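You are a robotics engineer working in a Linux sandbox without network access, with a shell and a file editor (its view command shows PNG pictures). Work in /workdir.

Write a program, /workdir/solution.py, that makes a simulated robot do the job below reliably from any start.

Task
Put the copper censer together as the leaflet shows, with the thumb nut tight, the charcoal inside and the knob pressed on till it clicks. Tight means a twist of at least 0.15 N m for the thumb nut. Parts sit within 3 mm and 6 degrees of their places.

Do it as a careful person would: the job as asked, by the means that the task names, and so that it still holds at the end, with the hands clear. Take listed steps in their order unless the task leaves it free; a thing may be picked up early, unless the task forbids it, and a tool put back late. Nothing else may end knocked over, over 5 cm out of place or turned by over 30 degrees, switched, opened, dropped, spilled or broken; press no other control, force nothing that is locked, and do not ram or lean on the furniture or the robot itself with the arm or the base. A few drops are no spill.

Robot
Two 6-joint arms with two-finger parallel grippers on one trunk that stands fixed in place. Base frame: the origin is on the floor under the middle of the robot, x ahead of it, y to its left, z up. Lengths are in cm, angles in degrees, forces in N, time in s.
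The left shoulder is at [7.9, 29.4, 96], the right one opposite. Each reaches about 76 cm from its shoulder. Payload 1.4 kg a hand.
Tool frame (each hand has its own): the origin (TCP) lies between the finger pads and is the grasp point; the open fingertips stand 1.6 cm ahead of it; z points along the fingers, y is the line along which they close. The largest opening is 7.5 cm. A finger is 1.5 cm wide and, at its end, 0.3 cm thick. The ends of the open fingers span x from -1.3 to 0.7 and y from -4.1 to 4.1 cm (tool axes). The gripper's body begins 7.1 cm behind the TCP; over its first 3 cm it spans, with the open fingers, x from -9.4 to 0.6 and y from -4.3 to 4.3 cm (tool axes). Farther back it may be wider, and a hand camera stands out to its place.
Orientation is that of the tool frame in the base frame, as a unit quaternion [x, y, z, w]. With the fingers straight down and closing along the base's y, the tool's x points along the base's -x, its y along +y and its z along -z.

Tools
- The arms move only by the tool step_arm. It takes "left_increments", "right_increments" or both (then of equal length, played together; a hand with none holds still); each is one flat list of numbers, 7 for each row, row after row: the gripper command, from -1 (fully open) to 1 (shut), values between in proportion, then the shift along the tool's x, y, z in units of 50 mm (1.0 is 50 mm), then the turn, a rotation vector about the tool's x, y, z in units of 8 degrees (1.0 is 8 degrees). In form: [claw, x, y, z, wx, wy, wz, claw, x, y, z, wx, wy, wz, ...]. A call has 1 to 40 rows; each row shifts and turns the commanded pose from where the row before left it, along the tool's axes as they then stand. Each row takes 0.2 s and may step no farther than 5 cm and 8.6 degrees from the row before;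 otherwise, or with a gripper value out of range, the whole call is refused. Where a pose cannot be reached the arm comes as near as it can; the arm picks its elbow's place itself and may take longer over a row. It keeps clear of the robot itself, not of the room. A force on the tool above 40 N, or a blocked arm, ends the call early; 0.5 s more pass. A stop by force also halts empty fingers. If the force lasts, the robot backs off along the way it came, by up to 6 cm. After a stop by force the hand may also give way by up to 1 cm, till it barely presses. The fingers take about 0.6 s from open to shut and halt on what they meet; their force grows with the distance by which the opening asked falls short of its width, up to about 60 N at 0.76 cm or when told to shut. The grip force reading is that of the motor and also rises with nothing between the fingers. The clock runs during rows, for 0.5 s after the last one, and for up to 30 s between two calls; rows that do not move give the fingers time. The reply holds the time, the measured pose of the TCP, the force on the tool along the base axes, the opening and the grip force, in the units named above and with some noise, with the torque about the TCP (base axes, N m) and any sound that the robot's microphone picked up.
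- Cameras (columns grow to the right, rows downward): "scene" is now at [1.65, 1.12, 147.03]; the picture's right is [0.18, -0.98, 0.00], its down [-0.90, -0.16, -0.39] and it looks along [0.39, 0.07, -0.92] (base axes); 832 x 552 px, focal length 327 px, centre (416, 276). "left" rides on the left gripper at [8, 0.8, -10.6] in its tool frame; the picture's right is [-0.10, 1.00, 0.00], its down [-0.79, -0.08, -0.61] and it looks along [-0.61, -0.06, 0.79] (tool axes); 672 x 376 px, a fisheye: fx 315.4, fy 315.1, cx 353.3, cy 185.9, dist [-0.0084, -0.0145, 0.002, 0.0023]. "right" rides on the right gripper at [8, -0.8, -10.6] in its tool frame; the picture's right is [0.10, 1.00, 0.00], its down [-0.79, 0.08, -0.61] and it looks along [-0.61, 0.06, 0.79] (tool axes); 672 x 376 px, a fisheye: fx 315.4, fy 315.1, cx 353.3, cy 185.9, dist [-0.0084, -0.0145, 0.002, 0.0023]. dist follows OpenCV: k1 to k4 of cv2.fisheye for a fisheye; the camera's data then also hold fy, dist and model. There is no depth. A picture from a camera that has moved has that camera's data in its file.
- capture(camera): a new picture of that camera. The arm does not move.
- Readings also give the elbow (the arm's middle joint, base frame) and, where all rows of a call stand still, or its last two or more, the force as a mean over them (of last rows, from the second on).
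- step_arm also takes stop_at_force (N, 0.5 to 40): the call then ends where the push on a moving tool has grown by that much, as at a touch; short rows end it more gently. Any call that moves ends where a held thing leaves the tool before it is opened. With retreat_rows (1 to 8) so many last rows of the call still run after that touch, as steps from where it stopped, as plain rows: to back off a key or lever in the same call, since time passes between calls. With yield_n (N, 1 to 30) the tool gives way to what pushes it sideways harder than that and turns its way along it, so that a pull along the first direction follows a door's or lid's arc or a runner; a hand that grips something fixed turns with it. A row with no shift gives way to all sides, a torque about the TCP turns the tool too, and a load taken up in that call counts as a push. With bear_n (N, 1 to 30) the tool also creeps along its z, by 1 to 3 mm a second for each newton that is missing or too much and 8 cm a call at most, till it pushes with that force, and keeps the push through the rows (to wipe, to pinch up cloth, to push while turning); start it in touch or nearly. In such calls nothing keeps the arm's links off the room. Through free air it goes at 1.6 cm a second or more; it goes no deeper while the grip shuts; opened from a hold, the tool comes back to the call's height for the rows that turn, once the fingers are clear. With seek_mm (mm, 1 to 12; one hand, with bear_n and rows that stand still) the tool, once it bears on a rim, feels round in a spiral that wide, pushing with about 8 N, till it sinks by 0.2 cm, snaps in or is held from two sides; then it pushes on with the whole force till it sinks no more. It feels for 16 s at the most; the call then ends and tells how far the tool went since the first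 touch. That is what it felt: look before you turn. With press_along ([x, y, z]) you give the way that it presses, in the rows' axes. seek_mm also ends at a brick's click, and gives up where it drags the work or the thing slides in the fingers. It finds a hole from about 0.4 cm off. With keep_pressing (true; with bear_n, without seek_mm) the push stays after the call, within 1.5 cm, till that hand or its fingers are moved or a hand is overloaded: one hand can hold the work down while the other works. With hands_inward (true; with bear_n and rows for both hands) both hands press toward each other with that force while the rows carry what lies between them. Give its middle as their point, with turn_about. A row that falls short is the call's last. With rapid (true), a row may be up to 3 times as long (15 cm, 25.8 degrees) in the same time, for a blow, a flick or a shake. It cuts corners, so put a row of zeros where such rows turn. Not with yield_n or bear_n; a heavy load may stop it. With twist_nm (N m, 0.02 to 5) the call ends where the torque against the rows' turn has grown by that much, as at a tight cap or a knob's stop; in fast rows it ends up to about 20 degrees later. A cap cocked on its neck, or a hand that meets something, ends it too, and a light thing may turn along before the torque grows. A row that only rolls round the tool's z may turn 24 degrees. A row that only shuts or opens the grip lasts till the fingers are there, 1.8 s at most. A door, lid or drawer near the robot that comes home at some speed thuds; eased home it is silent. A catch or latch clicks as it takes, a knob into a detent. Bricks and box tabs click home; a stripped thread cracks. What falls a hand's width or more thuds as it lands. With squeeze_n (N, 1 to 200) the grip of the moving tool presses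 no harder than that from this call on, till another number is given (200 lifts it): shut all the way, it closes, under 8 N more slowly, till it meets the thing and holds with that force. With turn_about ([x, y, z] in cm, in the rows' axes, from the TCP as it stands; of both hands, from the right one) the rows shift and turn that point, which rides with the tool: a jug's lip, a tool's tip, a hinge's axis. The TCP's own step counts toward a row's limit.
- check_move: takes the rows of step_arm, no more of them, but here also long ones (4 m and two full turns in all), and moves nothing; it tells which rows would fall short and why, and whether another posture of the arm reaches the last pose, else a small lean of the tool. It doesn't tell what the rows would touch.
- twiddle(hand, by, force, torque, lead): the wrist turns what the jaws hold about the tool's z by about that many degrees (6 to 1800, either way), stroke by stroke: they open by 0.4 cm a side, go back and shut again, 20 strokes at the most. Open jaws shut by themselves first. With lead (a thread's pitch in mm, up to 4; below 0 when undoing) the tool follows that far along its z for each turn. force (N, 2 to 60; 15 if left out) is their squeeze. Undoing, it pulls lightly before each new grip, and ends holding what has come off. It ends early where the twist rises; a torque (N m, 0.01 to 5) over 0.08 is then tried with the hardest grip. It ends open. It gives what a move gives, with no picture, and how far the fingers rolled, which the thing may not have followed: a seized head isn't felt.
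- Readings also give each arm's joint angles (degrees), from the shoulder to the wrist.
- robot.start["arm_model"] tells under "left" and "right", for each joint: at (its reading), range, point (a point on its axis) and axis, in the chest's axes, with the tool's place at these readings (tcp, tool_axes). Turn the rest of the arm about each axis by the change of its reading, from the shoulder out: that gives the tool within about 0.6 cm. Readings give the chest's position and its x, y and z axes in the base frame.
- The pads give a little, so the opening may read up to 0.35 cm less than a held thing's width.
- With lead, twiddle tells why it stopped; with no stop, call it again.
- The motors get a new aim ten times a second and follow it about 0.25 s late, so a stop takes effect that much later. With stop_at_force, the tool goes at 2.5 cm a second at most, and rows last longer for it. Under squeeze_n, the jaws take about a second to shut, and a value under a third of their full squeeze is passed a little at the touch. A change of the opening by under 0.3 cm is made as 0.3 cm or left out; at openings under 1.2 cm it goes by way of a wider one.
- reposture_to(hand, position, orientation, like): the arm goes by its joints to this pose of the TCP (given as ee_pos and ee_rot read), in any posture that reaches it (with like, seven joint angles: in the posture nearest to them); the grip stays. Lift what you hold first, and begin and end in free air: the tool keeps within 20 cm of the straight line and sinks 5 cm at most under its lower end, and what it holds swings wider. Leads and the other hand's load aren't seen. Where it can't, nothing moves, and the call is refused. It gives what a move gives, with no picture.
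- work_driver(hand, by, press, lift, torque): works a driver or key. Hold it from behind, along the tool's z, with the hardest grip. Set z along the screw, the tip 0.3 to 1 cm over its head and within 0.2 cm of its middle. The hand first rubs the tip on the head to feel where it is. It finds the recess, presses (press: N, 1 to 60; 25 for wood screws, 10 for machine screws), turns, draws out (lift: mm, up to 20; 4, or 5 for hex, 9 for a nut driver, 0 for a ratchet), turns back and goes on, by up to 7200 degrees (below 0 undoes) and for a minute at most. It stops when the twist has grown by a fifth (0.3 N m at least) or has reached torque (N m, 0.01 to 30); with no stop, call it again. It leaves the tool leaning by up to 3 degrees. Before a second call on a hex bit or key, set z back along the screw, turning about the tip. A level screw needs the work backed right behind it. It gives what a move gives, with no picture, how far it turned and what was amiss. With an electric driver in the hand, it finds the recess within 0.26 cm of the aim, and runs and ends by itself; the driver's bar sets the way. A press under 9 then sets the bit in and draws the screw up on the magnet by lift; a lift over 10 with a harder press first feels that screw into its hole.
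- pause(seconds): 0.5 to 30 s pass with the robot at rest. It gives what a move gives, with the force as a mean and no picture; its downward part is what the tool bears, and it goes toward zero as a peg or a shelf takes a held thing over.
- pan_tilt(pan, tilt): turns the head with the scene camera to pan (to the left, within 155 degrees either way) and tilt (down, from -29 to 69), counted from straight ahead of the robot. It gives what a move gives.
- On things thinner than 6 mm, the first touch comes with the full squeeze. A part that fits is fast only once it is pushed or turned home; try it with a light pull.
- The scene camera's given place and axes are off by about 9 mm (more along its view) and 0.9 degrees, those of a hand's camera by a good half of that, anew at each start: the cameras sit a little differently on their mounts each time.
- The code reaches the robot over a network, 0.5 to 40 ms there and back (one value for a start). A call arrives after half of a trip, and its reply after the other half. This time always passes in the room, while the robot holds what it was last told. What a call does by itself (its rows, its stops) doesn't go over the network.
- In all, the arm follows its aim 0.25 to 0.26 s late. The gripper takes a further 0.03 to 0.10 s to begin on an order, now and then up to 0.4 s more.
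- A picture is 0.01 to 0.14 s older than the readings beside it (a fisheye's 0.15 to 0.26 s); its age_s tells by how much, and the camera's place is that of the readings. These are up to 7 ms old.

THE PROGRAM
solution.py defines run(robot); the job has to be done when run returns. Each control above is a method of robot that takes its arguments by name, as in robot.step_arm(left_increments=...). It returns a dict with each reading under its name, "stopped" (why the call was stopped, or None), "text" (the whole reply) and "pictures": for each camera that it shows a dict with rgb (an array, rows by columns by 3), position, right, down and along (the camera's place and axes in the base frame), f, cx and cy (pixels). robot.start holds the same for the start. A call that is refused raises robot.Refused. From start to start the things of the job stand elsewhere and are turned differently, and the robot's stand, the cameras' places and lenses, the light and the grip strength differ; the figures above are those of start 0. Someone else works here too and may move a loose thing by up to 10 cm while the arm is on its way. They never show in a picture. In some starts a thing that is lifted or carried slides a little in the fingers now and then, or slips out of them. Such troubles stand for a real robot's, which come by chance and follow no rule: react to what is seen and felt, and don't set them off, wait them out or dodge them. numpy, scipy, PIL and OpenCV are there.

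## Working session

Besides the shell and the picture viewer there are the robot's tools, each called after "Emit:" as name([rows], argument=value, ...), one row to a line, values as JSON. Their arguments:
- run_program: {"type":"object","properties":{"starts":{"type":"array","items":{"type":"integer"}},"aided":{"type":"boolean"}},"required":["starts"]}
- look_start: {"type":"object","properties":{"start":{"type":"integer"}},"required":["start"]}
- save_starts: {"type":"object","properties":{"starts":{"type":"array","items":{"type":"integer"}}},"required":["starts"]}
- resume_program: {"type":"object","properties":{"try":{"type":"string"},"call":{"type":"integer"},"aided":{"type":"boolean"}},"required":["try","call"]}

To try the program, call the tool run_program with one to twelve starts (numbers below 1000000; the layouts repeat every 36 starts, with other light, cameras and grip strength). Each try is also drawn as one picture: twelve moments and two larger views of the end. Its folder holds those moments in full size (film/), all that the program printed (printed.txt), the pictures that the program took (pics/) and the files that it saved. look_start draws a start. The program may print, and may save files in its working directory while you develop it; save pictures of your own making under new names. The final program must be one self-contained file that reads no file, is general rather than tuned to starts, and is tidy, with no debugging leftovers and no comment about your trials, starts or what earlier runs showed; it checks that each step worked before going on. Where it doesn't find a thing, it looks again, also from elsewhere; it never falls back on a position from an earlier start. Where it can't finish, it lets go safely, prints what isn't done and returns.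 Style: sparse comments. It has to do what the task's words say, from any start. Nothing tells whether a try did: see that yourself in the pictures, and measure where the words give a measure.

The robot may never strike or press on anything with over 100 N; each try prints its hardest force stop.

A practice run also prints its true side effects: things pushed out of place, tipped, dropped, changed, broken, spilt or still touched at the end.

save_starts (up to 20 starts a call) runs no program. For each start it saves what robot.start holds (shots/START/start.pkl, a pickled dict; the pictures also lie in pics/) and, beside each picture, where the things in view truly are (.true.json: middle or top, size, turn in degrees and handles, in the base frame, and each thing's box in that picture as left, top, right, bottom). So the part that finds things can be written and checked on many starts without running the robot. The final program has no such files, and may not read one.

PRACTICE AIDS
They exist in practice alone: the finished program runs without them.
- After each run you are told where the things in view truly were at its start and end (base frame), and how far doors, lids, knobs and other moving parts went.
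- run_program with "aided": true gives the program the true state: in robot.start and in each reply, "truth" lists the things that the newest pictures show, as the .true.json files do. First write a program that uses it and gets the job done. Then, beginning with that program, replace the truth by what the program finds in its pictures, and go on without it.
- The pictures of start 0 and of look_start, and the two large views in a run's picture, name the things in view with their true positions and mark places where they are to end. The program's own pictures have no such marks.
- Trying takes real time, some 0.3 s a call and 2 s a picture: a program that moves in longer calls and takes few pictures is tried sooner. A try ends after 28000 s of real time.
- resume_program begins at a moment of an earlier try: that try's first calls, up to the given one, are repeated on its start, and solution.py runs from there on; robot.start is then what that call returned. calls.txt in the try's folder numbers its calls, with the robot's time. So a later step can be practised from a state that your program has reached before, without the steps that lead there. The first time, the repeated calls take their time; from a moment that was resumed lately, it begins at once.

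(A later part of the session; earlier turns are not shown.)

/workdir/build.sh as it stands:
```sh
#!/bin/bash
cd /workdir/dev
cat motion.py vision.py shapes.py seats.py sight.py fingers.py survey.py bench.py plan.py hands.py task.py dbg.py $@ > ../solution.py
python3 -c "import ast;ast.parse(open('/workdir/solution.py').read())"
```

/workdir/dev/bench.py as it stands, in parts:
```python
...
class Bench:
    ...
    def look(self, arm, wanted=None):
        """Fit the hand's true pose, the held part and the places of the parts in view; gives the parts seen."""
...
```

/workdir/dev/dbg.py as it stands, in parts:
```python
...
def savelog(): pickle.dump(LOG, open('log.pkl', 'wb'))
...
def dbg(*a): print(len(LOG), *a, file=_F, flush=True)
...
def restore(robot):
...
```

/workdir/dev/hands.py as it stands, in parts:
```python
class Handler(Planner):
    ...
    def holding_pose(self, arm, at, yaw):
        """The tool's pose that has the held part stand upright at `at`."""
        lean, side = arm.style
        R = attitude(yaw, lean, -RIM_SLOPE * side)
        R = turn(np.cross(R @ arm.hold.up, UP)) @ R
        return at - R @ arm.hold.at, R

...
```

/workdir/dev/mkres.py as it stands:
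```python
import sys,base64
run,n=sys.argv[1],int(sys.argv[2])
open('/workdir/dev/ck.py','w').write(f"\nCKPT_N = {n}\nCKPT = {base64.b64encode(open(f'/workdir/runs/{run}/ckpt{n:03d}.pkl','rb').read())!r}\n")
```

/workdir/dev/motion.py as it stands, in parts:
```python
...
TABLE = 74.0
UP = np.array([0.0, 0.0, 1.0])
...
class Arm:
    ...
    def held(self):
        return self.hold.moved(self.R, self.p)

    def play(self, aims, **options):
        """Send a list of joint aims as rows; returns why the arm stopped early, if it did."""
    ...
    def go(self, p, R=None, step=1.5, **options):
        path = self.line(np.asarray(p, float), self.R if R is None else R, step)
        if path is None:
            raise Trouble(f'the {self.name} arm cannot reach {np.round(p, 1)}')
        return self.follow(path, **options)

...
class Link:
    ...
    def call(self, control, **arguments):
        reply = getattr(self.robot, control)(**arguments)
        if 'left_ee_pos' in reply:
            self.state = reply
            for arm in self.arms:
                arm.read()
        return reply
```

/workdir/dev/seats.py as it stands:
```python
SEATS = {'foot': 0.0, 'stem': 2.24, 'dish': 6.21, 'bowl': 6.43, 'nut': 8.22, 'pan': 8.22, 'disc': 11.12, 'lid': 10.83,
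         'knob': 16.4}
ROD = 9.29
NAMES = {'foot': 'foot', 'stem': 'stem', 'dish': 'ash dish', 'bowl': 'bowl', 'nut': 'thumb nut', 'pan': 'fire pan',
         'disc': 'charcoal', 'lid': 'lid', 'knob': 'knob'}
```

```bash
cd /workdir; cat dev/plan.py dev/hands.py dev/task.py
```

```text
Grip = namedtuple('Grip', 'height opening squeeze width weight lean most_lean')
GRIPS = {'foot': Grip(5.2, 3.5, 60, 0.55, 8, 15, 45),
         'stem': Grip(3.3, 5.0, 20, 2.7, 0.2, 15, 28),
         'dish': Grip(0.9, 7.5, 20, 5.55, 0.5, 15, 28),
         'bowl': Grip(4.0, 2.6, 60, 0.45, 1.5, 15, 28),
         'nut': Grip(1.1, 4.8, 20, 2.65, 0.5, 0, 0),
         'pan': Grip(2.6, 7.2, 20, 4.9, 0.8, 15, 28),
         'disc': Grip(1.1, 5.4, 10, 3.2, 0.1, 15, 22),
         'lid': Grip(4.9, 4.0, 50, 1.6, 1.5, 15, 28),
         'knob': Grip(1.3, 4.6, 30, 2.35, 0.1, 10, 20)}
PAD = np.array([0.0, 0.0, 1.0])
RIM, RIM_SLOPE = 4.5, 11
FINGER_BALLS = np.array([[0.3, 0.15, 1.3, 0.35], [0.2, 0.25, 0.2, 0.5], [-1.0, 0.25, 0.0, 0.45], [0.0, 0.5, -1.5, 0.8],
                         [-2.3, 0.5, -1.5, 0.7], [-0.4, 0.9, -3.5, 1.2], [-4.0, 0.9, -3.5, 1.1], [-0.8, 1.4, -6.0, 1.6],
                         [-4.0, 1.4, -6.0, 1.6], [-6.5, 1.4, -6.0, 1.5]])
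BODY_BALLS = np.array([[x, y, -8.7, 1.7] for x in (-1.0, -4.4, -7.8) for y in (-2.8, 0, 2.8)]
                      + [[8.0, 0, -10.6, 2.6], [4.0, 0, -11.5, 2.0]])


def grasp_pose(name, at, yaw, lean, side):
    """The tool's pose to hold a part that stands at `at`; the bowl is pinched by its rim, on the left or right."""
    R = attitude(yaw, lean, -RIM_SLOPE * side)
    return at + UP * GRIPS[name].height + side * RIM * attitude(yaw, 0)[:, 1] - R @ PAD, R


def least_lean(arm, p):
    """How far the tool has to lean for the arm to reach these points with ease."""
    lean = np.radians(np.arange(0, 61))
    out = np.linalg.norm(p[..., :2] - arm.base, axis=-1)[..., None] + 4.3 * np.cos(lean) - 24.1 * np.sin(lean) - 2
    up = p[..., 2:] + 24.1 * np.cos(lean) + 4.3 * np.sin(lean) - 96
    return (np.hypot(out, up) > 48.6).sum(-1)


def hand_balls(width, hold=None):
    finger = FINGER_BALLS + [0, width / 2, 0, 0]
    balls = [finger, finger * [1, -1, 1, 1], BODY_BALLS]
    if hold is not None:
        for share in (0.5, 1.0):
            balls.append(np.c_[hold.at + ring(12) @ hold.axes().T * hold.shape.radius * share, np.full(12, 0.1)])
    return np.vstack(balls)


def posts(bodies):
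    """Upright cylinders (x, y, radius, top) that enclose the bodies."""
    out = []
    for body in bodies:
        x, y, z = body.at
        out += [[x, y, body.shape.radius, z + body.shape.height]] if body.shape.solid else \
            [[x, y, body.shape.radius, z + SEATS['stem']], [x, y, 0.3, z + body.shape.height]]
    return np.array(out).reshape(-1, 4)


def room(p, R, balls, bodies, leaflet):
    """The least gap between the hand and the bodies, the leaflet and the robot's shelf, for one or many poses."""
    c = p[..., None, :] + balls[:, :3] @ np.swapaxes(R, -1, -2)
    gaps = [np.where((c[..., 1] > leaflet[1]) & (c[..., 1] < leaflet[2]),
                     0.92 * (leaflet[0] - c[..., 0]) + 0.39 * (c[..., 2] - TABLE), 99),
            np.hypot(np.maximum(c[..., 0] - 16, 0), np.maximum(np.abs(c[..., 2] - 87) - 4, 0))]
    for x, y, radius, top in posts(bodies):
        aside, above = np.hypot(c[..., 0] - x, c[..., 1] - y) - radius, c[..., 2] - top
        gaps.append(np.where((aside > 0) & (above > 0), np.hypot(aside, above), np.maximum(aside, above)))
    return (np.min(gaps, 0) - balls[:, 3]).min(-1)


Route = namedtuple('Route', 'cost arm lean side yaw end_yaw')


class Planner(Bench):
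    """Chooses the arm, the grasp and the places on the table."""

    def best_yaw(self, arm, name, at, lean, side, bodies, rise):
        """The cheapest clear heading for holding a part at `at` and up to `rise` above: (cost, yaw), or None."""
        if least_lean(arm, grasp_pose(name, at + UP * rise, arm.heading(at), lean, side)[0]) > lean + 3:
            return None
        options = []
        for twist in (0, 12, -12, 25, -25, 40, -40, 60, -60, 85, -85):
            p, R = grasp_pose(name, at, arm.heading(at) + twist, lean, side)
            gap = room(p + UP * [[0], [5]], R, hand_balls(GRIPS[name].opening), bodies, self.bounds[2]).min()
            if gap > 0.3:
                options.append((0.3 * abs(twist) + 20 * max(1.5 - gap, 0), twist, p, R))
        for cost, twist, p, R in sorted(options, key=lambda option: option[0]):
            q = arm.ik(p, R, spare=2)
            if q is not None and arm.ik(p + UP * rise, R, q, spare=2) is not None:
                return cost, arm.heading(at) + twist
        return None

    def route(self, part, start, end, on_censer):
        """The best way for one hand to take a part from `start` to `end`, or None."""
        grip, best = GRIPS[part.name], None
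        others = [other for other in self.standing() if other is not part]
        most = grip.most_lean if on_censer else 48
        rise = max(ROD - SEATS[part.name], 0) + 1.0 if on_censer else 2.0
        for lean in [*range(grip.lean, most, 4), most]:
            for arm in self.arms:
                for side in (1, -1) if part.name == 'bowl' else (0,):
                    if best and best.cost < lean:
                        return best
                    first = self.best_yaw(arm, part.name, start, lean, side, others, 2.0)
                    last = first and self.best_yaw(arm, part.name, end, lean, side,
                                                   [o for o in others if not (on_censer and o.fitted)], rise)
                    if last and (not best or lean + first[0] + 2 * last[0] < best.cost):
                        best = Route(lean + first[0] + 2 * last[0], arm, lean, side, first[1], last[1])
        return best

    def spots(self, part):
        """Places on the table for a part, and their gaps to the other standing parts."""
        front, (low, high), leaflet = self.bounds
        radius = part.shape.radius
        xs, ys = np.arange(max(front + radius + 1.5, 30), 64, 1.0), np.arange(low + radius, high - radius, 1.0)
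        spots = np.stack(np.meshgrid(xs, ys, [TABLE]), -1).reshape(-1, 3)
        spots = spots[spots[:, 0] + radius + 3 < leaflet[0]]
        others = [other for other in self.standing() if other is not part]
        gaps = [np.linalg.norm((spots - other.at)[:, :2], axis=1) - radius - other.shape.radius for other in others]
        return spots, others, np.array(gaps).reshape(len(others), len(spots))

    def choose_site(self):
        """Where to build: an upright hand must reach the nut, and the censer must not bar the way to other parts."""
        foot = self.parts['foot']
        spots, others, gaps = self.spots(foot)
        leans = np.array([least_lean(arm, spots + UP * 13.5) for arm in self.arms])
        near = np.min([np.linalg.norm(spots[:, :2] - arm.base, axis=1) for arm in self.arms], 0)
        cost = 30 * leans.min(0) + 0.6 * leans.max(0) + 4 * np.maximum(36 - near, 0)
        cost += (30 * (gaps < 1.2) + 1.5 * np.clip(4 - gaps, 0, 3)).sum(0)
        for part, gap in zip(others, gaps):
            top, ways = TABLE + max(SEATS[part.name] + 1, ROD), []
            for arm in self.arms:
                lean = max(least_lean(arm, part.at + UP * 6), GRIPS[part.name].lean)
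                for twist in (0, 25, -25):
                    p, R = grasp_pose(part.name, part.at, arm.heading(part.at) + twist, lean + abs(twist) / 8, 0)
                    balls = hand_balls(GRIPS[part.name].opening)
                    c = p + balls[:, :3] @ R.T
                    aside = np.linalg.norm(c[:, :2] - spots[:, None, :2], axis=2) - 5.2
                    free = (np.maximum(aside, c[:, 2] - top) - balls[:, 3]).min(1)
                    ways.append(0.2 * abs(twist) + 0.3 * lean + 50 * (lean > 45) + 10 * np.clip(2 - free, 0, 4))
            cost += np.where(gap < 1.2, 0.3 * 15, np.min(ways, 0))
        cost += 8 * (np.linalg.norm(spots - foot.at, axis=1) > 1)
        return spots[cost.argmin()]

    def staging(self, part, end, keep_off):
        """A route to a free place from where one hand can take the part on to the censer; with that place."""
        spots, _, gaps = self.spots(part)
        grip = GRIPS[part.name]
        leans = np.array([least_lean(arm, spots + UP * (grip.height + 4)) for arm in self.arms])
        taking = np.array([max(least_lean(arm, part.at + UP * (grip.height + 3)), 15) for arm in self.arms])
        giving = np.array([least_lean(arm, end + UP * (grip.height + 4)) for arm in self.arms])
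        onward = np.maximum(leans, giving[:, None]).min(0)
        gap = np.minimum(gaps.min(0), np.linalg.norm(spots - keep_off, axis=1) - 7 - part.shape.radius)
        cost = np.maximum(leans, taking[:, None]).min(0) + np.maximum(onward, grip.lean)
        cost = cost + 4 * np.maximum(6 - gap, 0) + 0.1 * np.linalg.norm(spots - part.at, axis=1)
        cost[(gap < 1.8) | (onward > grip.most_lean)] = np.inf
        best = None
        for _ in range(12):
            if np.isinf(cost.min(initial=np.inf)):
                break
            spot = spots[cost.argmin()]
            first = self.route(part, part.at, spot, False)
            last = first and self.route(part, spot, end, True)
            if last and (not best or first.cost + last.cost < best[0]):
                best = (first.cost + last.cost, first, spot)
            if best and best[0] < cost.min() + 8:
                break
            cost[np.linalg.norm(spots - spot, axis=1) < 3] = np.inf
        if not best:
            raise Trouble(f'there is no way to bring the {NAMES[part.name]} within reach')
        return best[1:]


class Handler(Planner):
    """Takes parts up and puts them down."""

    def survey(self):
        """Park both arms and find the loose parts in the scene picture."""
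        for arm in self.arms:
            self.park(arm)
        for tilt in (57, 50, 64):
            cam, known, self.sighted = self.scene(tilt), [], {}
            stack = [part for part in self.standing() if part.fitted] or [Part('foot', TABLE * UP)]
            loose = [[Part(name, TABLE * UP)] for name in ('lid', 'bowl', 'dish', 'pan', 'stem', 'disc', 'nut', 'knob')
                     if name not in self.parts or not self.parts[name].fitted]
            for group in [stack] + loose:
                at = find_on_table(cam, group, known)
                if at is not None:
                    self.sighted[group[0].name], shift = at, at - group[0].at
                    for part in group:
                        part.at, part.doubt = part.at + shift, 2.0 if self.bounds is None else 1.0
                        self.parts[part.name] = part
                    known += group
            if len(known) == len(SHAPES):
                break
        dbg('survey', {n: (a - true_at(n))[:2] if n in TRUTH else a for n, a in self.sighted.items()})
        if self.bounds is None:
            self.bounds = find_bounds(cam, known)
        missing = [NAMES[name] for name in SHAPES if self.parts.get(name) not in known]
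        if missing:
            raise Trouble('cannot find the ' + ', the '.join(missing))

    def get_bearings(self):
        """Each hand's camera looks over the table, which also shows how far the scene camera is off."""
        self.survey()
        middle = np.mean(list(self.sighted.values()), 0)
        for arm in self.arms:
            p = np.array([min(middle[0] - 8, 40), middle[1] * 0.5 + arm.side * 9, TABLE + 19])
            self.travel(arm, p, attitude(arm.heading(middle), 16))
            self.look(arm)
            self.park(arm)
        shift = np.median([self.parts[name].at - at for name, at in self.sighted.items()], 0)
        front, span, leaflet = self.bounds
        self.bounds = (front + shift[0], np.add(span, shift[1]), np.add(leaflet, shift[[0, 1, 1]]))
        self.scene_shift = shift
        dbg('bounds', self.bounds, shift)

    def park(self, arm):
        p = np.array([20.0, arm.side * 50, 100])
        if np.linalg.norm(arm.p - p) > 5:
            if self.bounds is None:
                arm.follow(arm.sweep(arm.ik(p, attitude(arm.heading(p), 15))))
            else:
                self.travel(arm, p, attitude(arm.heading(p), 15), 4.0)

    def within_reach(self, arm, p, R):
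        """The pose, leaning further out where the arm would not reach it otherwise."""
        out, across, _ = attitude(arm.heading(p), 0).T * [[-1], [1], [1]]
        more = max(least_lean(arm, p) - np.degrees(np.arcsin(R[:, 2] @ out)), 0)
        if arm.ik(p, R, arm.q, spare=1) is not None:
            return p, R
        for extra in np.arange(more, more + 25, 4):
            if arm.ik(p, turn(-np.radians(extra) * across) @ R, spare=1) is not None:
                return p, turn(-np.radians(extra) * across) @ R
        return p, R

    def travel(self, arm, p, R, step=2.5):
        """Go to a pose by the lowest way that is clear."""
        for other in self.arms:
            if other is not arm and np.linalg.norm(p[:2] - [20, arm.side * 50]) > 5:
                self.park(other)
        balls = hand_balls(max(arm.width, FULL_OPEN * (1 - arm.claw) / 2), arm.hold)
        (p, R), best = self.within_reach(arm, p, R), None
        for z in np.arange(min(arm.p[2], p[2]), max(TABLE + 33, p[2] + 1), 2.0):
            start, end = (np.r_[at[:2], max(z, at[2])] for at in (arm.p, p))
            rise = arm.line(*self.within_reach(arm, start, arm.R), 2.0) if start[2] > arm.p[2] + 0.1 else [arm.q]
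            over = arm.ik(*self.within_reach(arm, end, R))
            if rise is None or over is None:
                continue
            across = arm.sweep(over, step, rise[-1])
            sink = arm.line(p, R, 1.5, over) if end[2] > p[2] + 0.1 else []
            if sink is None:
                continue
            ps, Rs = (np.array(v) for v in zip(*map(arm.fk, arm.sweep(over, 1.0, rise[-1]))))
            gaps = np.minimum(room(ps, Rs, balls, self.standing(), self.bounds[2]),
                              (ps[:, 2:] + Rs[:, 2] @ balls[:, :3].T - balls[:, 3]).min(1) - TABLE)
            margin = np.min(gaps - np.clip(0.6 + 0.3 * np.linalg.norm(ps - p, axis=1), 0, 2.5))
            if not best or margin > best[0]:
                best = (margin, rise + across + sink)
            if margin > 0:
                break
        if not best or best[0] < -2.5:
            raise Trouble(f'the {arm.name} arm has no clear way to {np.round(p)}')
        dbg('travel', arm.name, p, 'z', z, 'margin', round(best[0], 1), len(best[1]))
        arm.follow(best[1])
        dbg('   at', arm.p - p, np.degrees(turn_of(arm.R @ R.T)), 'sag', arm.sag)

    def sight(self, arm, part):
        if part not in self.look(arm, part):
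            raise Trouble(f'the {NAMES[part.name]} is not where it was')

    def pick(self, part, route):
        arm, grip = route.arm, GRIPS[part.name]

        def pose(above):
            return grasp_pose(part.name, part.at + UP * above, route.yaw, route.lean, route.side)

        dbg('PICK', part.name, route[2:], arm.name)
        clear = part.shape.height - grip.height + 0.8
        arm.claw = 1 - 2 * grip.opening / FULL_OPEN
        self.travel(arm, *pose(clear + 3.5))
        self.sight(arm, part)
        arm.go(*self.within_reach(arm, *pose(clear + 0.5)))
        self.sight(arm, part)
        arm.go(*pose(0.1), step=0.7)
        self.sight(arm, part)
        p, R = pose(0)
        dbg('   miss', arm.p - p)
        if abs(arm.p[2] - p[2] - 0.05) > 0.25 or np.linalg.norm((arm.p - p)[:2]) > 0.5:
            arm.go(p, R, step=0.5)
        arm.nudge(PAD, p + R @ PAD, 0.06)
        dbg('   miss', arm.p - p)
        arm.grip(0, grip.squeeze, 6)
        dbg('   width', arm.width, 'moved', arm.p - p)
        if abs(arm.width - grip.width) > 0.3:
            raise Trouble(f'the fingers missed the {NAMES[part.name]}')
        arm.load, arm.hold, arm.style = part, part.moved(arm.R.T, -arm.R.T @ arm.p), (route.lean, route.side)
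        arm.empty_sag, arm.sag = arm.sag, arm.sag + GIVE * arm.jacobian(arm.q)[2][2] * grip.weight
        if not route.side:
            arm.hold.at[1] -= arm.hold.point(grip.height)[1]
        p, R = self.within_reach(arm, arm.p + UP * 2.0, arm.R)
        for _ in range(5):
            arm.go(p, R, step=1.0)
            dbg('   lift', arm.p - p, arm.sag)
            if arm.p[2] > p[2] - 0.7:
                break
        self.look(arm)

    def holding_pose(self, arm, at, yaw):
        """The tool's pose that has the held part stand upright at `at`."""
        lean, side = arm.style
        R = attitude(yaw, lean, -RIM_SLOPE * side)
        R = turn(np.cross(R @ arm.hold.up, UP)) @ R
        return at - R @ arm.hold.at, R

    def release(self, arm, gap=0.6):
        """Let the support take the weight, open a little and rise."""
        part, body = arm.load, arm.held()
        arm.sag = arm.empty_sag
        arm.play([arm.aim + u * (arm.q + arm.sag - arm.aim) for u in eased(2)])
        body = arm.held()
        part.at[:2], part.doubt = body.at[:2], 0.5
        arm.grip(min(arm.width + 2 * gap, FULL_OPEN), rows=4)
        arm.load = arm.hold = None
        top = max(other.at[2] + other.shape.height for other in self.standing()
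                  if np.linalg.norm((other.at - part.at)[:2]) < 1)
        arm.go(*self.within_reach(arm, np.r_[arm.p[:2], max(top + 3.2, arm.p[2] + 2.5)], arm.R), step=1.0)

    def lower(self, arm, at, yaw, step=0.6, pushes=4):
        """Lower the held part till it rests at `at`; gives how far it stays above that."""
        arm.go(*self.holding_pose(arm, at - UP * 0.15, yaw), step=step, free=False)
        for _ in range(pushes):
            dbg('   lower', arm.held().at - at)
            if arm.held().at[2] < at[2] + 0.05:
                break
            arm.push(-0.4 * UP)
        return arm.held().at[2] - at[2]

    def shift_part(self, part, route, spot):
        self.pick(part, route)
        arm = route.arm
        self.travel(arm, *self.holding_pose(arm, spot + UP * 2.0, route.end_yaw))
        self.look(arm)
        self.lower(arm, spot, route.end_yaw)
        self.look(arm)
        self.release(arm)
        self.sight(arm, part)


class Builder(Handler):
    def seat(self, name):
        return np.r_[self.parts['foot'].at[:2], TABLE + SEATS[name]]

    def persist(self, step, *arguments):
        """Do a step; after trouble, free the hands, look for everything anew and try again."""
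        for left in range(4, -1, -1):
            try:
                return step(*arguments)
            except Trouble as trouble:
                dbg('RETRY', trouble)
                if not left or any(arm.load for arm in self.arms):
                    raise
                for arm in self.arms:
                    arm.grip(max(arm.width, 3), rows=3)
                self.survey()

    def place_foot(self):
        site, foot = self.choose_site(), self.parts['foot']
        dbg('site', site)
        for part in self.standing():
            if part is not foot and np.linalg.norm(part.at - site) < foot.shape.radius + part.shape.radius + 1.2:
                self.shift_part(part, *self.staging(part, site + UP * SEATS[part.name], site))
        if np.linalg.norm(site - foot.at) > 1:
            self.shift_part(foot, self.route(foot, foot.at, site, False), site)

    def fetch(self, name):
        part = self.parts[name]
        route = self.route(part, part.at, self.seat(name), True)
        if not route:
            self.shift_part(part, *self.staging(part, self.seat(name), self.seat('foot')))
            route = self.route(part, part.at, self.seat(name), True)
        self.pick(part, route)
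        return route.arm, route.end_yaw

    def line_up(self, arm, z, yaw):
        """Hold the part just above the level z, over the censer's axis."""
        foot = self.parts['foot']
        self.travel(arm, *self.holding_pose(arm, np.r_[foot.at[:2], z + 3.5], yaw))
        for above in (1.5, 0.5):
            self.sight(arm, foot)
            arm.go(*self.within_reach(arm, *self.holding_pose(arm, np.r_[foot.at[:2], z + above], yaw)), step=0.6)
            dbg('   over', arm.held().at - np.r_[foot.at[:2], z])
        for _ in range(3):
            self.sight(arm, foot)
            if np.linalg.norm((arm.held().at - foot.at)[:2]) < 0.05:
                break
            arm.nudge(arm.hold.at, foot.at)
            dbg('   nudged', arm.held().at - np.r_[foot.at[:2], z])

    def thread(self, name):
        arm, yaw = self.fetch(name)
        part, foot = self.parts[name], self.parts['foot']
        self.line_up(arm, TABLE + ROD, yaw)
        checkpoint(self)
        for dz in (0.4, 0.4, 0.4, 0.4, 0.4):
            arm.push(-UP * dz)
            dbg('   down', arm.held().at - np.r_[foot.at[:2], TABLE + ROD], 'lead', arm.aim - arm.q - arm.sag)
        self.look(arm)
        if arm.held().at[2] > TABLE + ROD - 0.5:
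            raise Trouble('stuck')
        self.lower(arm, self.seat(name), yaw)
        self.look(arm)
        part.at, part.fitted = self.seat(name), True
        self.release(arm)
        part.at = self.seat(name)
        self.look(arm)
        checkpoint(self)
```

View /workdir/start0/pics/000_scene.png

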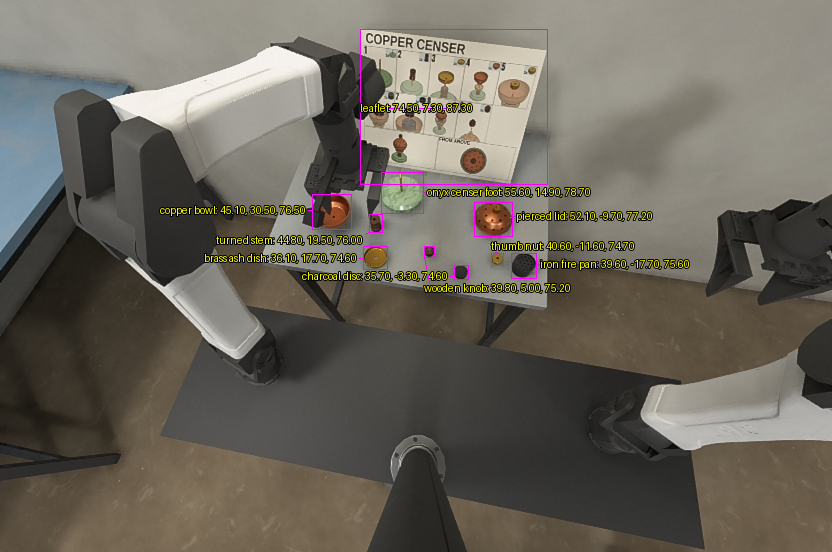

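```bash
cd /workdir; grep -v search runs/011_start32/dbg.txt | cut -c1-260 | tail -50; ls runs/011_start32 | head -50; cat dev/lib.py
```

```text
34 PICK stem (15, 0, np.float64(-8.361641570681396), np.float64(-45.32031101084429)) left
34 travel right [ 20. -50. 100.] z 87.4248213467875 margin 0.1 24
35    at [ 0.29 -0.03  0.27] [-0.5  -0.68 -0.93] sag [-0.21 -0.51  0.5  -0.24  0.11 -0.99]
35 travel left [37.27 25.4  83.24] z 83.23592582628906 margin 3.3 21
36    at [ 0.04 -0.52 -0.02] [-0.83 -0.31 -2.42] sag [-0.24 -0.03  0.19 -0.15  0.17  0.84]
37    fit [ 0.27  0.56 -0.09] [-0.4  -0.24  0.22] foot:0.84 stem:0.97 dish:0.93 bowl:0.92
37 LOOK left p [37.57 25.45 83.13] shift [0.2  0.23 0.43] twist [-2.85  0.83  0.59] foot[ 0.11 -0.51] stem[0.24 0.23] dish[ 0.18 -0.08] bowl[ 0.3  -0.11] 
39    fit [-0.04 -0.02  0.01] [-0.26  0.05 -0.21] foot:0.86 stem:0.98 dish:0.90 bowl:0.95
39 LOOK left p [37.01 25.45 80.08] shift [0.16 0.22 0.44] twist [-2.84  0.53  0.44] foot[ 0.22 -0.51] stem[0.29 0.25] dish[ 0.24 -0.01] bowl[ 0.36 -0.06] 
41    fit [ 0.03  0.   -0.03] [ 0.26 -0.2   0.29] foot:0.72 stem:0.97 dish:0.95 bowl:0.79
41 LOOK left p [37.24 25.28 78.32] shift [0.2  0.22 0.42] twist [-3.    0.87  0.66] foot[-0.01 -0.5 ] stem[0.2  0.25] dish[ 0.11 -0.06] bowl[ 0.29 -0.17] 
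41    miss [ 0.09 -0.1   0.06]
44    miss [ 0.04 -0.04 -0.13]
45    width 2.73 moved [ 0.03 -0.04 -0.14]
46    lift [-0.31 -0.04 -0.02] [-0.18 -0.11 -0.23 -0.22  0.2   0.21]
47    hold 1.0 [ 0.07 -0.02 -0.08] [ 0.63  0.38 -0.16]
47    fit [0.   0.   0.02] [ 0.23 -0.06 -0.  ] foot:0.87 dish:0.89
47 LOOK left p [36.88 25.31 80.12] shift [0.2  0.22 0.43] twist [-3.02  1.1   0.61] foot[ 0.   -0.51] dish[ 0.08 -0.09] held stem at [36.96 25.28 76.05] up [0.07 0.43] tilt 0.4/1 err [0.06 0.2  0.13] rel-foot est [-2.64 29.7 ] err [0.06 0.71]
47 travel left [39.53 -4.36 90.86] z 82.11951946079128 margin 1.5 25
48    at [0.16 0.09 0.39] [ 0.25 -0.22  0.76] sag [-0.12 -0.38  0.89 -1.09  0.2   0.21]
49    hold 1.0 [ 0.01 -0.   -0.02] [ 0.12 -0.02 -0.03]
49    fit [-0.29 -0.7  -0.2 ] [ 0.17 -0.2  -0.28] foot:0.95 bowl:0.94 nut:0.95 pan:1.00 lid:0.90
49 LOOK left p [39.4  -4.97 91.05] shift [-0.1  -0.47  0.23] twist [-3.05  1.3   0.28] foot[0.08 0.24] bowl[0.49 0.15] nut[-0.13  0.19] pan[-0.12  0.06] lid[ 0.04 -0.36] held stem at [39.48 -4.98 87.  ] up [-0.53 -0.36] tilt 0.6/1 err [0.07 0.21 0.18] rel-foot
50    over [ 0.14 -0.01  0.67]
51    hold 0.98 [ 0.   -0.   -0.01] [ 0.1   0.14 -0.02]
51    fit [-0.11  0.03 -0.2 ] [ 0.37  0.03 -0.25] foot:0.91 bowl:0.86 nut:0.84 pan:1.00 disc:1.00 lid:0.92
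51 LOOK left p [39.66 -3.62 87.81] shift [-0.21 -0.44  0.02] twist [-2.76  1.49 -0.01] foot[0.18 0.26] bowl[0.51 0.11] nut[-0.05  0.15] pan[-0.02  0.03] disc[ 0.19 -0.23] lid[ 0.28 -0.56] held stem at [39.71 -3.61 83.77] up [-0.03 -0.33] tilt 0.3/2 err [0.   0
52    over [0.11 0.1  0.41]
53    hold 0.99 [0.   0.   0.01] [-0.24 -0.12  0.06]
53    fit [ 0.01 -0.01  0.03] [-0.19 -0.16 -0.01] foot:0.92 bowl:0.85 nut:0.86 pan:1.00 disc:1.00 lid:0.90
53 LOOK left p [39.86 -3.52 87.77] shift [-0.2  -0.45  0.06] twist [-3.01  1.46 -0.01] foot[0.16 0.29] bowl[0.46 0.11] nut[-0.07  0.23] pan[-0.05  0.06] disc[ 0.18 -0.21] lid[ 0.27 -0.54] held stem at [39.92 -3.56 83.72] up [ 0.02 -0.04] tilt 0.0/1 err [0.02 0
58    nudged [-0.04  0.03  0.2 ]
59    hold 0.99 [ 0.    0.   -0.01] [ 0.08  0.02 -0.02]
59    fit [ 0.    0.02 -0.02] [-0.04  0.   -0.02] foot:0.95 bowl:0.84 nut:0.83 pan:1.00 disc:1.00 lid:0.94
59 LOOK left p [39.71 -3.5  87.52] shift [-0.2  -0.43  0.03] twist [-3.04  1.43 -0.03] foot[0.15 0.28] bowl[0.43 0.09] nut[-0.07  0.18] pan[-0.05  0.03] disc[ 0.19 -0.25] lid[ 0.32 -0.62] held stem at [39.72 -3.55 83.48] up [0.5  0.46] tilt 0.7/1 err [0.04 0.3
61    nudged [-0.01 -0.02  0.22]
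62    hold 0.99 [-0.01 -0.    0.01] [ 0.14 -0.1  -0.04]
62    fit [0.   0.01 0.01] [ 0.   -0.02 -0.01] foot:0.93 bowl:0.85 nut:0.89 pan:1.00 disc:1.00 lid:0.90
62 LOOK left p [39.72 -3.56 87.56] shift [-0.2  -0.42  0.04] twist [-3.05  1.44 -0.05] foot[0.14 0.27] bowl[0.39 0.09] nut[-0.06  0.16] pan[-0.05  0.02] disc[ 0.2  -0.27] lid[ 0.32 -0.62] held stem at [39.74 -3.64 83.51] up [0.25 0.67] tilt 0.7/1 err [ 0.05  0
62 CHECKPOINT
63    down [ 0.21 -0.3   0.24] lead [-0.33 -0.79  0.66 -1.43 -0.63 -0.65]
64    down [ 0.49 -0.59  0.19] lead [-0.32 -0.67  1.2  -1.25 -0.56 -0.59]
65    down [ 0.5  -0.56  0.06] lead [-0.3  -0.53  1.55 -1.71 -0.58 -0.62]
66    down [ 0.49 -0.57  0.01] lead [-0.31 -0.11  1.6  -1.95 -0.55 -0.59]
67    down [ 0.55 -0.62 -0.01] lead [-0.3   0.19  1.89 -2.25 -0.57 -0.62]
68    hold 0.93 [0.01 0.   0.01] [-0.31 -0.02  0.08]
68    fit [-0.01  0.01  0.1 ] [-0.01  0.1   0.  ] foot:0.90 bowl:0.85 nut:0.80 pan:1.00 lid:0.92
68 LOOK left p [40.17 -4.05 87.42] shift [-0.2  -0.41  0.14] twist [-2.98  1.36 -0.03] foot[0.18 0.24] bowl[0.41 0.06] nut[-0.04  0.14] pan[-0.01 -0.01] lid[ 0.35 -0.68] held stem at [40.28 -4.24 83.37] up [-0.8   2.11] tilt 2.3/1 err [0.05 0.33 0.05] rel-foot
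68 RETRY stuck
68 TROUBLE stuck
calls.txt
ckpt062.pkl
dbg.txt
film
film.png
log.pkl
look006.jpg
look009.jpg
look012.jpg
look014.jpg
look016.jpg
look022.jpg
look024.jpg
look030.jpg
look034.jpg
look037.jpg
look039.jpg
look041.jpg
look047.jpg
look049.jpg
look051.jpg
look053.jpg
look059.jpg
look062.jpg
look068.jpg
pics
printed.txt
solution.py
import os, sys, json, glob, pickle
from PIL import Image
for _f in ('motion','vision','shapes','sight','fingers','survey','seats','bench','plan'):
    if os.path.exists(f'/workdir/dev/{_f}.py'): exec(compile(open(f'/workdir/dev/{_f}.py').read(), _f+'.py', 'exec'))
np.set_printoptions(precision=2, suppress=True, linewidth=170)
def shot(f):
    s=json.load(open(f[:-4]+'.json')); s['rgb']=np.array(Image.open(f).convert('RGB')); return s
def truth_of(st):
    th={}
    for c in ['scene','left','right']:
        for t in json.load(open(f'/workdir/shots/{st%36}/pics/000_{c}.true.json'))['things']: th[t['name'].split()[-1]]=t
    return {k:np.r_[t['centre'][:2],74.] for k,t in th.items() if k!='leaflet'}
def zoom(cam,bodies,size=330,pad=8,rot=True,gamma=.7,pts=None,box=None):
    O=[b.outline(cam,[o for o in bodies if o is not b]) for b in bodies]
    uv=np.vstack([o[1] for o in O]+[np.zeros((0,2))])
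    if box is None:
        if not len(uv): return np.zeros((size,size,3),np.uint8)
        c=(uv.min(0)+uv.max(0))/2; h=(uv.max(0)-uv.min(0)).max()/2+pad
    else: c,h=np.array(box[:2]),box[2]
    s=size/2/h*(-1 if rot and cam.dist is not None else 1)
    M=np.array([[s,0,size/2-s*c[0]],[0,s,size/2-s*c[1]]])
    im=(255*(np.clip(cv2.warpAffine(cam.rgb,M,(size,size),flags=cv2.INTER_CUBIC),0,255)/255)**gamma).astype(np.uint8)
    for P,col in ((uv,(0,255,255)),(pts,(255,0,0))):
        if P is not None:
            for p in P@M[:,:2].T+M[:,2]: cv2.circle(im,tuple(int(v*16) for v in p),14,col,-1,cv2.LINE_AA,4)
    return im
def sheet(ims,cols,out='/workdir/pics/m1.png'):
    ims=list(ims)
    while len(ims)%cols: ims.append(np.zeros_like(ims[0]))
    Image.fromarray(np.vstack([np.hstack(ims[i:i+cols]) for i in range(0,len(ims),cols)])).save(out)
def label(im,t): cv2.putText(im,t,(3,13),0,.45,(255,255,0),1,cv2.LINE_AA); return im
def shots(run):
    log=pickle.load(open(f'/workdir/runs/{run}/log.pkl','rb'))
    fs=sorted(f for f in glob.glob(f'/workdir/runs/{run}/pics/*.png') if '/000_' not in f)
    L=[l for l in log if isinstance(l,dict) and l['control']=='capture']
    assert len(fs)==len(L),(len(fs),len(L))
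    for f,l in zip(fs,L):
        l['file']=f; l['cam']=l['args']['camera']
        l['T']={t['name'].split()[-1]:np.r_[t['centre'][:2],t['foot_top_z'][0]] for t in l['reply'].get('truth',[]) if t['name']!='leaflet'}
    return L
CAL=[f'008_start{i}' for i in (3,7,10,17,25,31)]
def prep(f,grey=None):
    cam=Camera(shot(f)); cam.grey=table_colour(cam) if grey is None else grey
    cam.looks=materials(cam,cam.grey); cam.hidden=np.zeros(cam.rgb.shape[:2],np.float32); return cam
def trust(offset, weight, reach): return weight / (1 + (offset / (0.22 * reach)) ** 2) ** 2
def camfit(cam,B,sched=(8,6,4,3,2,2)):
    '''true camera pose from bodies at their true places'''
    for reach in sched:
        H=np.diag([1/9]*3+[1/.1**2]*3); g=np.zeros(6); n=0;ss=0
        for b in B:
            X,nr,off,w,_=match(cam,b,[o for o in B if o is not b],reach)
            if len(X)<5: continue
            G=pull(cam,X,nr); J=-np.c_[G,np.cross(X-cam.at,G)]; w=trust(off,w,reach)
            H+=J.T@(J*w[:,None]); g+=J.T@(w*off); n+=w.sum(); ss+=(w*off**2).sum()
        d=np.linalg.solve(H,g); cam.at=cam.at+d[:3]; cam.R=turn(d[3:])@cam.R
    return n,(ss/max(n,1))**.5,np.sqrt(np.diag(np.linalg.inv(H)))*.5
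def camstart(cam,B):
    P=[];U=[];W=[]
    for b in B:
        m=b.point(b.shape.height/2); far=np.linalg.norm(m-cam.at)
        if not cam.sees(cam.project(m),10): continue
        sc,nb=search(cam,b,.6+.1*far,scales=(.93,1,1.07))
        if sc>.5: P.append(m);U.append(cam.project(nb.point(b.shape.height/2)));W.append(sc)
    if not P: return 0
    from scipy.optimize import least_squares
    at,R=cam.at.copy(),cam.R.copy(); P=np.array(P);U=np.array(U)
    def f(x):
        cam.at=at+x[:3]; cam.R=turn(x[3:])@R
        return np.r_[(cam.project(P)-U).ravel()/2,x[:3]/1.0,x[3:]/.06]
    f(least_squares(f,np.zeros(6),loss='soft_l1').x); return len(P)
def dbg(*a): pass
def dbg_look(*a): pass
```

```bash
cd /workdir; cat > /tmp/a.py <<'E'
import pickle,sys,numpy as np
np.set_printoptions(precision=2, suppress=True, linewidth=200, formatter={'float':lambda x:f'{x:6.2f}'})
log=pickle.load(open(f'/workdir/runs/{sys.argv[1]}/log.pkl','rb'))
a,b,arm=int(sys.argv[2]),int(sys.argv[3]),sys.argv[4]
last=None
for l in log:
    if not l or not a<=l['n']<=b or l['control']=='capture': continue
    s=l['arms'][arm]
    if last is not None: print(l['n'],f"{l['reply']['t']:6.1f}", 'dq',s['q']-last['q'],'aim-q',s['aim']-s['q'], 'F',np.array(l['reply'][arm+'_wrist_force']))
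    else: print(l['n'],'q',s['q'],'aim-q',s['aim']-s['q'])
    last=s
E
python3 /tmp/a.py 011_start32 36 68 left
```

```text
36 q [  7.67  17.17 120.68  29.30  87.29  -3.06] aim-q [  0.11   1.09   0.94  -1.05  -0.45   0.34]
38   84.5 dq [  0.78   3.95   3.07  -6.20   2.31   3.89] aim-q [  0.36   0.98   0.61  -0.85   0.77   0.63] F [ -0.50   0.80   1.80]
40   86.1 dq [  0.16   2.93   0.84  -4.00  -0.53  -1.33] aim-q [  0.32   1.08   0.56  -0.75  -0.66  -0.70] F [  0.00   0.80   2.10]
42   87.5 dq [  0.09   0.10   0.15   0.32   0.51  -0.09] aim-q [  0.23   0.98   0.41   1.05   0.85  -0.61] F [ -0.50   1.00   2.00]
43   88.7 dq [  0.06   0.17  -0.04  -0.15   0.38  -0.00] aim-q [  0.16   0.80   0.44  -0.93   0.47  -0.61] F [ -1.30   0.10   2.40]
44   89.8 dq [  0.10  -0.03   0.09  -0.58  -0.23  -0.04] aim-q [  0.06   0.83   0.36  -0.70  -0.75  -0.57] F [ -1.00   0.50   1.10]
45   93.2 dq [  0.01   0.01   0.01  -0.00  -0.01  -0.06] aim-q [  0.06   0.82   0.35  -0.69  -0.74  -0.51] F [ -0.70   1.30   4.20]
46   94.5 dq [ -0.00  -3.15  -1.28   5.11  -0.29   0.01] aim-q [  0.06  -1.21  -1.03   0.64  -0.45  -0.52] F [ -0.20   0.40  -2.50]
48  100.4 dq [ 37.10  29.91 -76.83  46.97   1.09   1.12] aim-q [  0.41   0.61   0.57  -0.42   0.71   0.65] F [ -5.00   7.60  -2.80]
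50  102.8 dq [ -1.60  -2.47  11.35  -8.77  -0.92  -1.66] aim-q [ -0.58  -1.96   0.68  -0.67  -1.00  -0.96] F [  6.10  -7.00   0.70]
52  103.9 dq [ -0.38   0.00   0.16  -0.33  -0.47  -0.41] aim-q [ -0.37  -1.93   0.97  -1.04  -0.76  -0.58] F [  4.50  -5.80   1.30]
54  105.3 dq [  0.00  -0.20   0.99  -0.16  -0.59  -0.09] aim-q [ -0.37  -1.73  -0.03   1.19  -0.57  -0.50] F [  5.40  -6.60   0.20]
55  106.4 dq [ -0.02  -0.01   0.01  -0.95   0.62  -0.01] aim-q [ -0.35  -1.72  -0.03  -0.60   0.59  -0.49] F [  3.50  -4.50  -0.10]
56  107.6 dq [ -0.03   0.03  -0.12   0.96  -0.47   0.03] aim-q [ -0.31  -1.75   0.09   0.22  -0.70  -0.52] F [  1.00  -1.70  -1.10]
57  108.7 dq [ -0.04   0.00  -0.00  -0.31  -0.27  -0.13] aim-q [ -0.27  -1.75   0.09  -1.14  -0.53  -0.39] F [  0.70  -1.90  -1.10]
58  109.8 dq [ -0.02  -0.01  -0.02  -0.11  -0.02  -0.07] aim-q [ -0.26  -1.74   0.11  -1.26  -0.51  -0.32] F [ -0.20  -1.70  -1.50]
60  111.2 dq [  0.01   0.01  -0.01  -0.02  -0.07   0.07] aim-q [ -0.27  -1.75   0.12  -1.36  -0.68  -0.39] F [  0.60  -1.10  -0.60]
61  112.3 dq [  0.02  -0.06   0.03  -0.11  -0.00   0.00] aim-q [ -0.29  -1.69   0.09  -1.34  -0.68  -0.40] F [  2.20  -0.90  -1.20]
63  113.5 dq [ -0.02  -0.03   0.03  -0.74  -0.23  -0.07] aim-q [ -0.27  -1.58   0.83  -1.44  -0.45  -0.33] F [  2.80  -3.60   0.40]
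64  114.5 dq [ -0.01  -0.04   0.23  -1.03  -0.07  -0.05] aim-q [ -0.26  -1.46   1.37  -1.26  -0.38  -0.28] F [  3.90  -5.40   1.10]
65  115.4 dq [ -0.02  -0.06   0.42  -0.39   0.02   0.03] aim-q [ -0.24  -1.32   1.72  -1.72  -0.39  -0.30] F [  4.80  -6.30   2.80]
66  116.4 dq [  0.01  -0.32   0.70  -0.60  -0.02  -0.03] aim-q [ -0.24  -0.91   1.77  -1.96  -0.37  -0.27] F [  4.50  -4.60   3.50]
67  117.3 dq [ -0.00  -0.21   0.45  -0.55   0.01   0.03] aim-q [ -0.24  -0.60   2.06  -2.26  -0.38  -0.31] F [  4.50  -4.20   6.00]
```

```bash
cd /workdir; python3 dev/mkres.py 011_start32 62; cat > dev/x4.py <<'E'

def run(robot):
    try:
        B = restore(robot); arm = B.arms[0]; foot = B.parts['foot']
        def show(tag): dbg(tag, 'pt', arm.held().at - np.r_[foot.at[:2], TABLE + ROD], 'q', arm.q, 'aim-q', arm.aim - arm.q)
        show('start')
        arm.go(*B.holding_pose(arm, np.r_[foot.at[:2], TABLE + ROD + 4], -45), step=0.8); show('up')
        for j, step, n in ((2, 0.2, 16), (2, -0.2, 20), (1, 0.2, 20), (1, -0.2, 20), (3, -0.2, 16), (3, 0.2, 16), (4, 0.2, 14), (4, -0.2, 14)):
            for k in range(n):
                a = arm.aim.copy(); a[j] += step
                arm.play([a]); show(f'j{j}')
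    except Trouble as e: print('TROUBLE', e); dbg('TROUBLE', e)
    finally: savelog()
E
./build.sh ck.py x4.py
```

```text
(no output)
```

Emit:
resume_program(try="011_start32", call=62, aided=true)

```text
start 32: the program ran to its end; ended at 217 s after 137 calls; force stops 0; side effects: censer stem is still touched; picture: runs/012_start32/film.png
truly, at the start (base frame, cm): onyx censer foot middle [49.3, -2.3, 78.7], turned -26.0 degrees; turned stem middle [37.2, 25.1, 76.0], turned -97.0 degrees; brass ash dish middle [40.1, 10.9, 74.6], turned -162.0 degrees; copper bowl middle [57.2, 16.6, 76.5], turned -3.0 degrees; iron fire pan middle [41.2, -20.0, 75.6], turned 174.0 degrees; charcoal disc middle [51.2, -19.5, 74.6], turned -118.0 degrees; pierced lid middle [55.8, -30.7, 77.2], turned -43.0 degrees; thumb nut middle [34.1, -22.6, 74.7], turned -8.0 degrees; wooden knob middle [48.6, 15.1, 75.2], turned -136.0 degrees
truly, at the end (base frame, cm): onyx censer foot middle [39.6, -3.9, 78.7], turned -20.0 degrees; turned stem middle [39.8, -3.8, 88.6], turned -132.0 degrees; brass ash dish middle [40.1, 10.9, 74.6], turned -162.0 degrees; copper bowl middle [57.2, 16.6, 76.5], turned -3.0 degrees; iron fire pan middle [41.2, -20.0, 75.6], turned 174.0 degrees; charcoal disc middle [51.2, -19.5, 74.6], turned -118.0 degrees; pierced lid middle [55.8, -30.7, 77.2], turned -43.0 degrees; thumb nut middle [34.1, -22.6, 74.7], turned -8.0 degrees; wooden knob middle [48.6, 15.1, 75.2], turned -136.0 degrees; leaflet middle [74.2, -4.0, 87.3], turned -90.0 degrees
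```

```bash
cd /workdir; head -2 runs/012_start32/dbg.txt; cat > /tmp/b.py <<'E'
import pickle,sys,numpy as np
log=[l for l in pickle.load(open(f'/workdir/runs/{sys.argv[1]}/log.pkl','rb')) if l]
S=[l['arms']['left'] for l in log]
i=0
for j, step, n in ((2, 0.2, 16), (2, -0.2, 20), (1, 0.2, 20), (1, -0.2, 20), (3, -0.2, 16), (3, 0.2, 16), (4, 0.2, 14), (4, -0.2, 14)):
    s=S[i:i+n+1]; i+=n
    q=np.array([x['q'] for x in s]); a=np.array([x['aim'] for x in s])
    print('J',j,step,'others moved',np.round(q[-1]-q[0],2))
    print('  dq   ',' '.join(f'{v:5.2f}' for v in np.diff(q[:,j])))
    print('  aim-q',' '.join(f'{v:5.2f}' for v in (a-q)[1:,j]))
E
python3 /tmp/b.py 012_start32
```

```text
62 start pt [-0.   -0.01  0.22] q [43.91 48.36 59.07 60.97 88.32 -1.82] aim-q [-0.29 -1.69  0.09 -1.34 -0.68 -0.4 ]
63 up pt [-0.29  0.23  4.09] q [44.27 48.83 49.39 71.08 89.42 -0.47] aim-q [ 0.49  0.51 -0.77  0.36  0.99  0.87]
J 2 0.2 others moved [ 0.26 -0.08  1.28  0.66  0.46  0.46]
  dq    -0.09 -0.59  0.12  0.23  0.12  0.06 -0.05  0.12  0.19  0.47 -0.07  0.10 -0.00  0.07  0.51  0.09
  aim-q -0.48  0.31  0.39  0.36  0.44  0.58  0.83  0.91  0.92  0.65  0.92  1.02  1.22  1.35  1.05  1.16
J 2 -0.2 others moved [ 0.11  0.34 -2.88  0.46 -0.11  0.13]
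  dq    -0.07 -0.01 -0.07  0.09 -0.03 -0.06 -0.78 -0.07 -0.23 -0.56 -0.01 -0.32 -0.07 -0.01  0.21 -0.15 -0.12 -0.53 -0.01 -0.10
  aim-q  1.03  0.84  0.70  0.41  0.24  0.10  0.68  0.55  0.57  0.93  0.74  0.86  0.73  0.54  0.13  0.08  0.00  0.33  0.14  0.04
J 1 0.2 others moved [ 0.05  3.03  0.22 -0.69  0.17 -0.04]
  dq    -0.05 -0.04  0.09  0.00 -0.07  0.06 -0.04  1.01 -0.08 -0.06  0.03 -0.01  0.82 -0.02  0.01 -0.08  0.94 -0.03 -0.08  0.63
  aim-q  0.50  0.74  0.85  1.04  1.31  1.46  1.70  0.89  1.16  1.43  1.60  1.81  1.19  1.41  1.60  1.88  1.14  1.37  1.65  1.22
J 1 -0.2 others moved [-0.04 -0.21 -0.49  0.29 -0.11  0.03]
  dq     0.11 -0.02  0.02 -0.08  0.02  0.04  0.02 -0.16  0.03  0.11 -0.01 -0.15  0.05  0.04 -0.22  0.00  0.08 -0.08  0.06 -0.06
  aim-q  0.91  0.73  0.51  0.39  0.17 -0.07 -0.29 -0.33 -0.57 -0.87 -1.06 -1.11 -1.35 -1.59 -1.58 -1.78 -2.06 -2.18 -2.44 -2.57
J 3 -0.2 others moved [ 0.06 -0.75  0.18 -3.11 -0.03  0.08]
  dq     0.04  0.02 -0.08 -0.29 -0.09  0.07 -0.71 -0.17  0.02  0.00 -0.09 -0.85 -0.10 -0.60  0.00 -0.28
  aim-q -0.61 -0.83 -0.95 -0.86 -0.97 -1.23 -0.72 -0.75 -0.97 -1.17 -1.28 -0.63 -0.73 -0.33 -0.53 -0.46
J 3 0.2 others moved [-0.09 -0.25  0.31  1.87  0.08 -0.  ]
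  dq    -0.30 -0.02  0.02  0.09  0.08 -0.06  0.00  0.97  0.13 -0.01 -0.01 -0.03  0.93 -0.00  0.00  0.08
  aim-q  0.04  0.26  0.44  0.55  0.67  0.93  1.13  0.35  0.42  0.64  0.85  1.08  0.34  0.55  0.74  0.87
J 4 0.2 others moved [ 0.01 -0.07 -0.11  0.69  2.51  0.02]
  dq     0.00  0.11 -0.02  0.32  0.09  0.38  0.05  0.33  0.12  0.01  0.34  0.00  0.66  0.12
  aim-q  0.72  0.81  1.03  0.91  1.02  0.83  0.98  0.85  0.93  1.12  0.98  1.18  0.72  0.81
J 4 -0.2 others moved [ 0.14 -0.11 -0.31  0.43 -1.31 -0.  ]
  dq     0.01 -0.11 -0.01 -0.00  0.03 -0.10 -0.01 -0.04  0.01 -0.34 -0.00 -0.40  0.00 -0.34
  aim-q  0.60  0.51  0.31  0.12 -0.11 -0.21 -0.39 -0.55 -0.76 -0.62 -0.81 -0.62 -0.82 -0.68
```

```bash
cd /workdir
cat > dev/x4.py <<'E'

def run(robot):
    try:
        B = restore(robot); arm = B.arms[0]; foot = B.parts['foot']
        def pt(): return arm.held().at - np.r_[foot.at[:2], TABLE + ROD]
        def show(tag): dbg(tag, 'pt', pt(), 'aim-q', arm.aim - arm.q, 'F', B.link.state['left_wrist_force'])
        def to(off, **k): return arm.go(*B.holding_pose(arm, np.r_[foot.at[:2], TABLE + ROD] + off, -45), **k)
        rng = np.random.default_rng(0)
        for k in range(6):
            to([0, 0, 3.5], step=0.8); show('up')
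            to([0, 0, 1.0], step=0.4); show('  steady')
        for k in range(4):
            to([0, 0, 3], step=0.8); B.look(arm)
            off = 0.35 * np.array([np.cos(k * 1.7), np.sin(k * 1.7)])
            to([*off, -0.3], step=0.4, free=False); show('  landed')
            if pt()[2] < -0.25: continue
            r = B.link.call('step_arm', left_increments=[arm.claw, 0, 0, 0, 0, 0, 0] * 3, bear_n=4, seek_mm=6, press_along=[float(v) for v in -UP @ arm.R])
            dbg(r['text'][:600].replace('\n', ' | ')); arm.aim = arm.q + arm.sag
            show('  sought'); B.look(arm)
            to([*pt()[:2], 1], step=0.8, free=False); show('  out')
    except Trouble as e: print('TROUBLE', e); dbg('TROUBLE', e)
    finally: savelog()
E
./build.sh ck.py x4.py
```

```text
(no output)
```

Emit:
resume_program(try="011_start32", call=62, aided=true)

```text
start 32: the program ran to its end; ended at 182 s after 30 calls; force stops 0; side effects: censer stem is still touched; picture: runs/013_start32/film.png
truly, at the start (base frame, cm): onyx censer foot middle [49.3, -2.3, 78.7], turned -26.0 degrees; turned stem middle [37.2, 25.1, 76.0], turned -97.0 degrees; brass ash dish middle [40.1, 10.9, 74.6], turned -162.0 degrees; copper bowl middle [57.2, 16.6, 76.5], turned -3.0 degrees; iron fire pan middle [41.2, -20.0, 75.6], turned 174.0 degrees; charcoal disc middle [51.2, -19.5, 74.6], turned -118.0 degrees; pierced lid middle [55.8, -30.7, 77.2], turned -43.0 degrees; thumb nut middle [34.1, -22.6, 74.7], turned -8.0 degrees; wooden knob middle [48.6, 15.1, 75.2], turned -136.0 degrees
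truly, at the end (base frame, cm): onyx censer foot middle [39.6, -3.9, 78.7], turned -20.0 degrees; turned stem middle [39.3, -3.7, 85.5], turned -122.0 degrees; brass ash dish middle [40.1, 10.9, 74.6], turned -162.0 degrees; copper bowl middle [57.2, 16.6, 76.5], turned -3.0 degrees; iron fire pan middle [41.2, -20.0, 75.6], turned 174.0 degrees; charcoal disc middle [51.2, -19.5, 74.6], turned -118.0 degrees; pierced lid middle [55.8, -30.7, 77.2], turned -43.0 degrees; thumb nut middle [34.1, -22.6, 74.7], turned -8.0 degrees; wooden knob middle [48.6, 15.1, 75.2], turned -136.0 degrees; leaflet middle [74.2, -4.0, 87.3], turned -90.0 degrees
```

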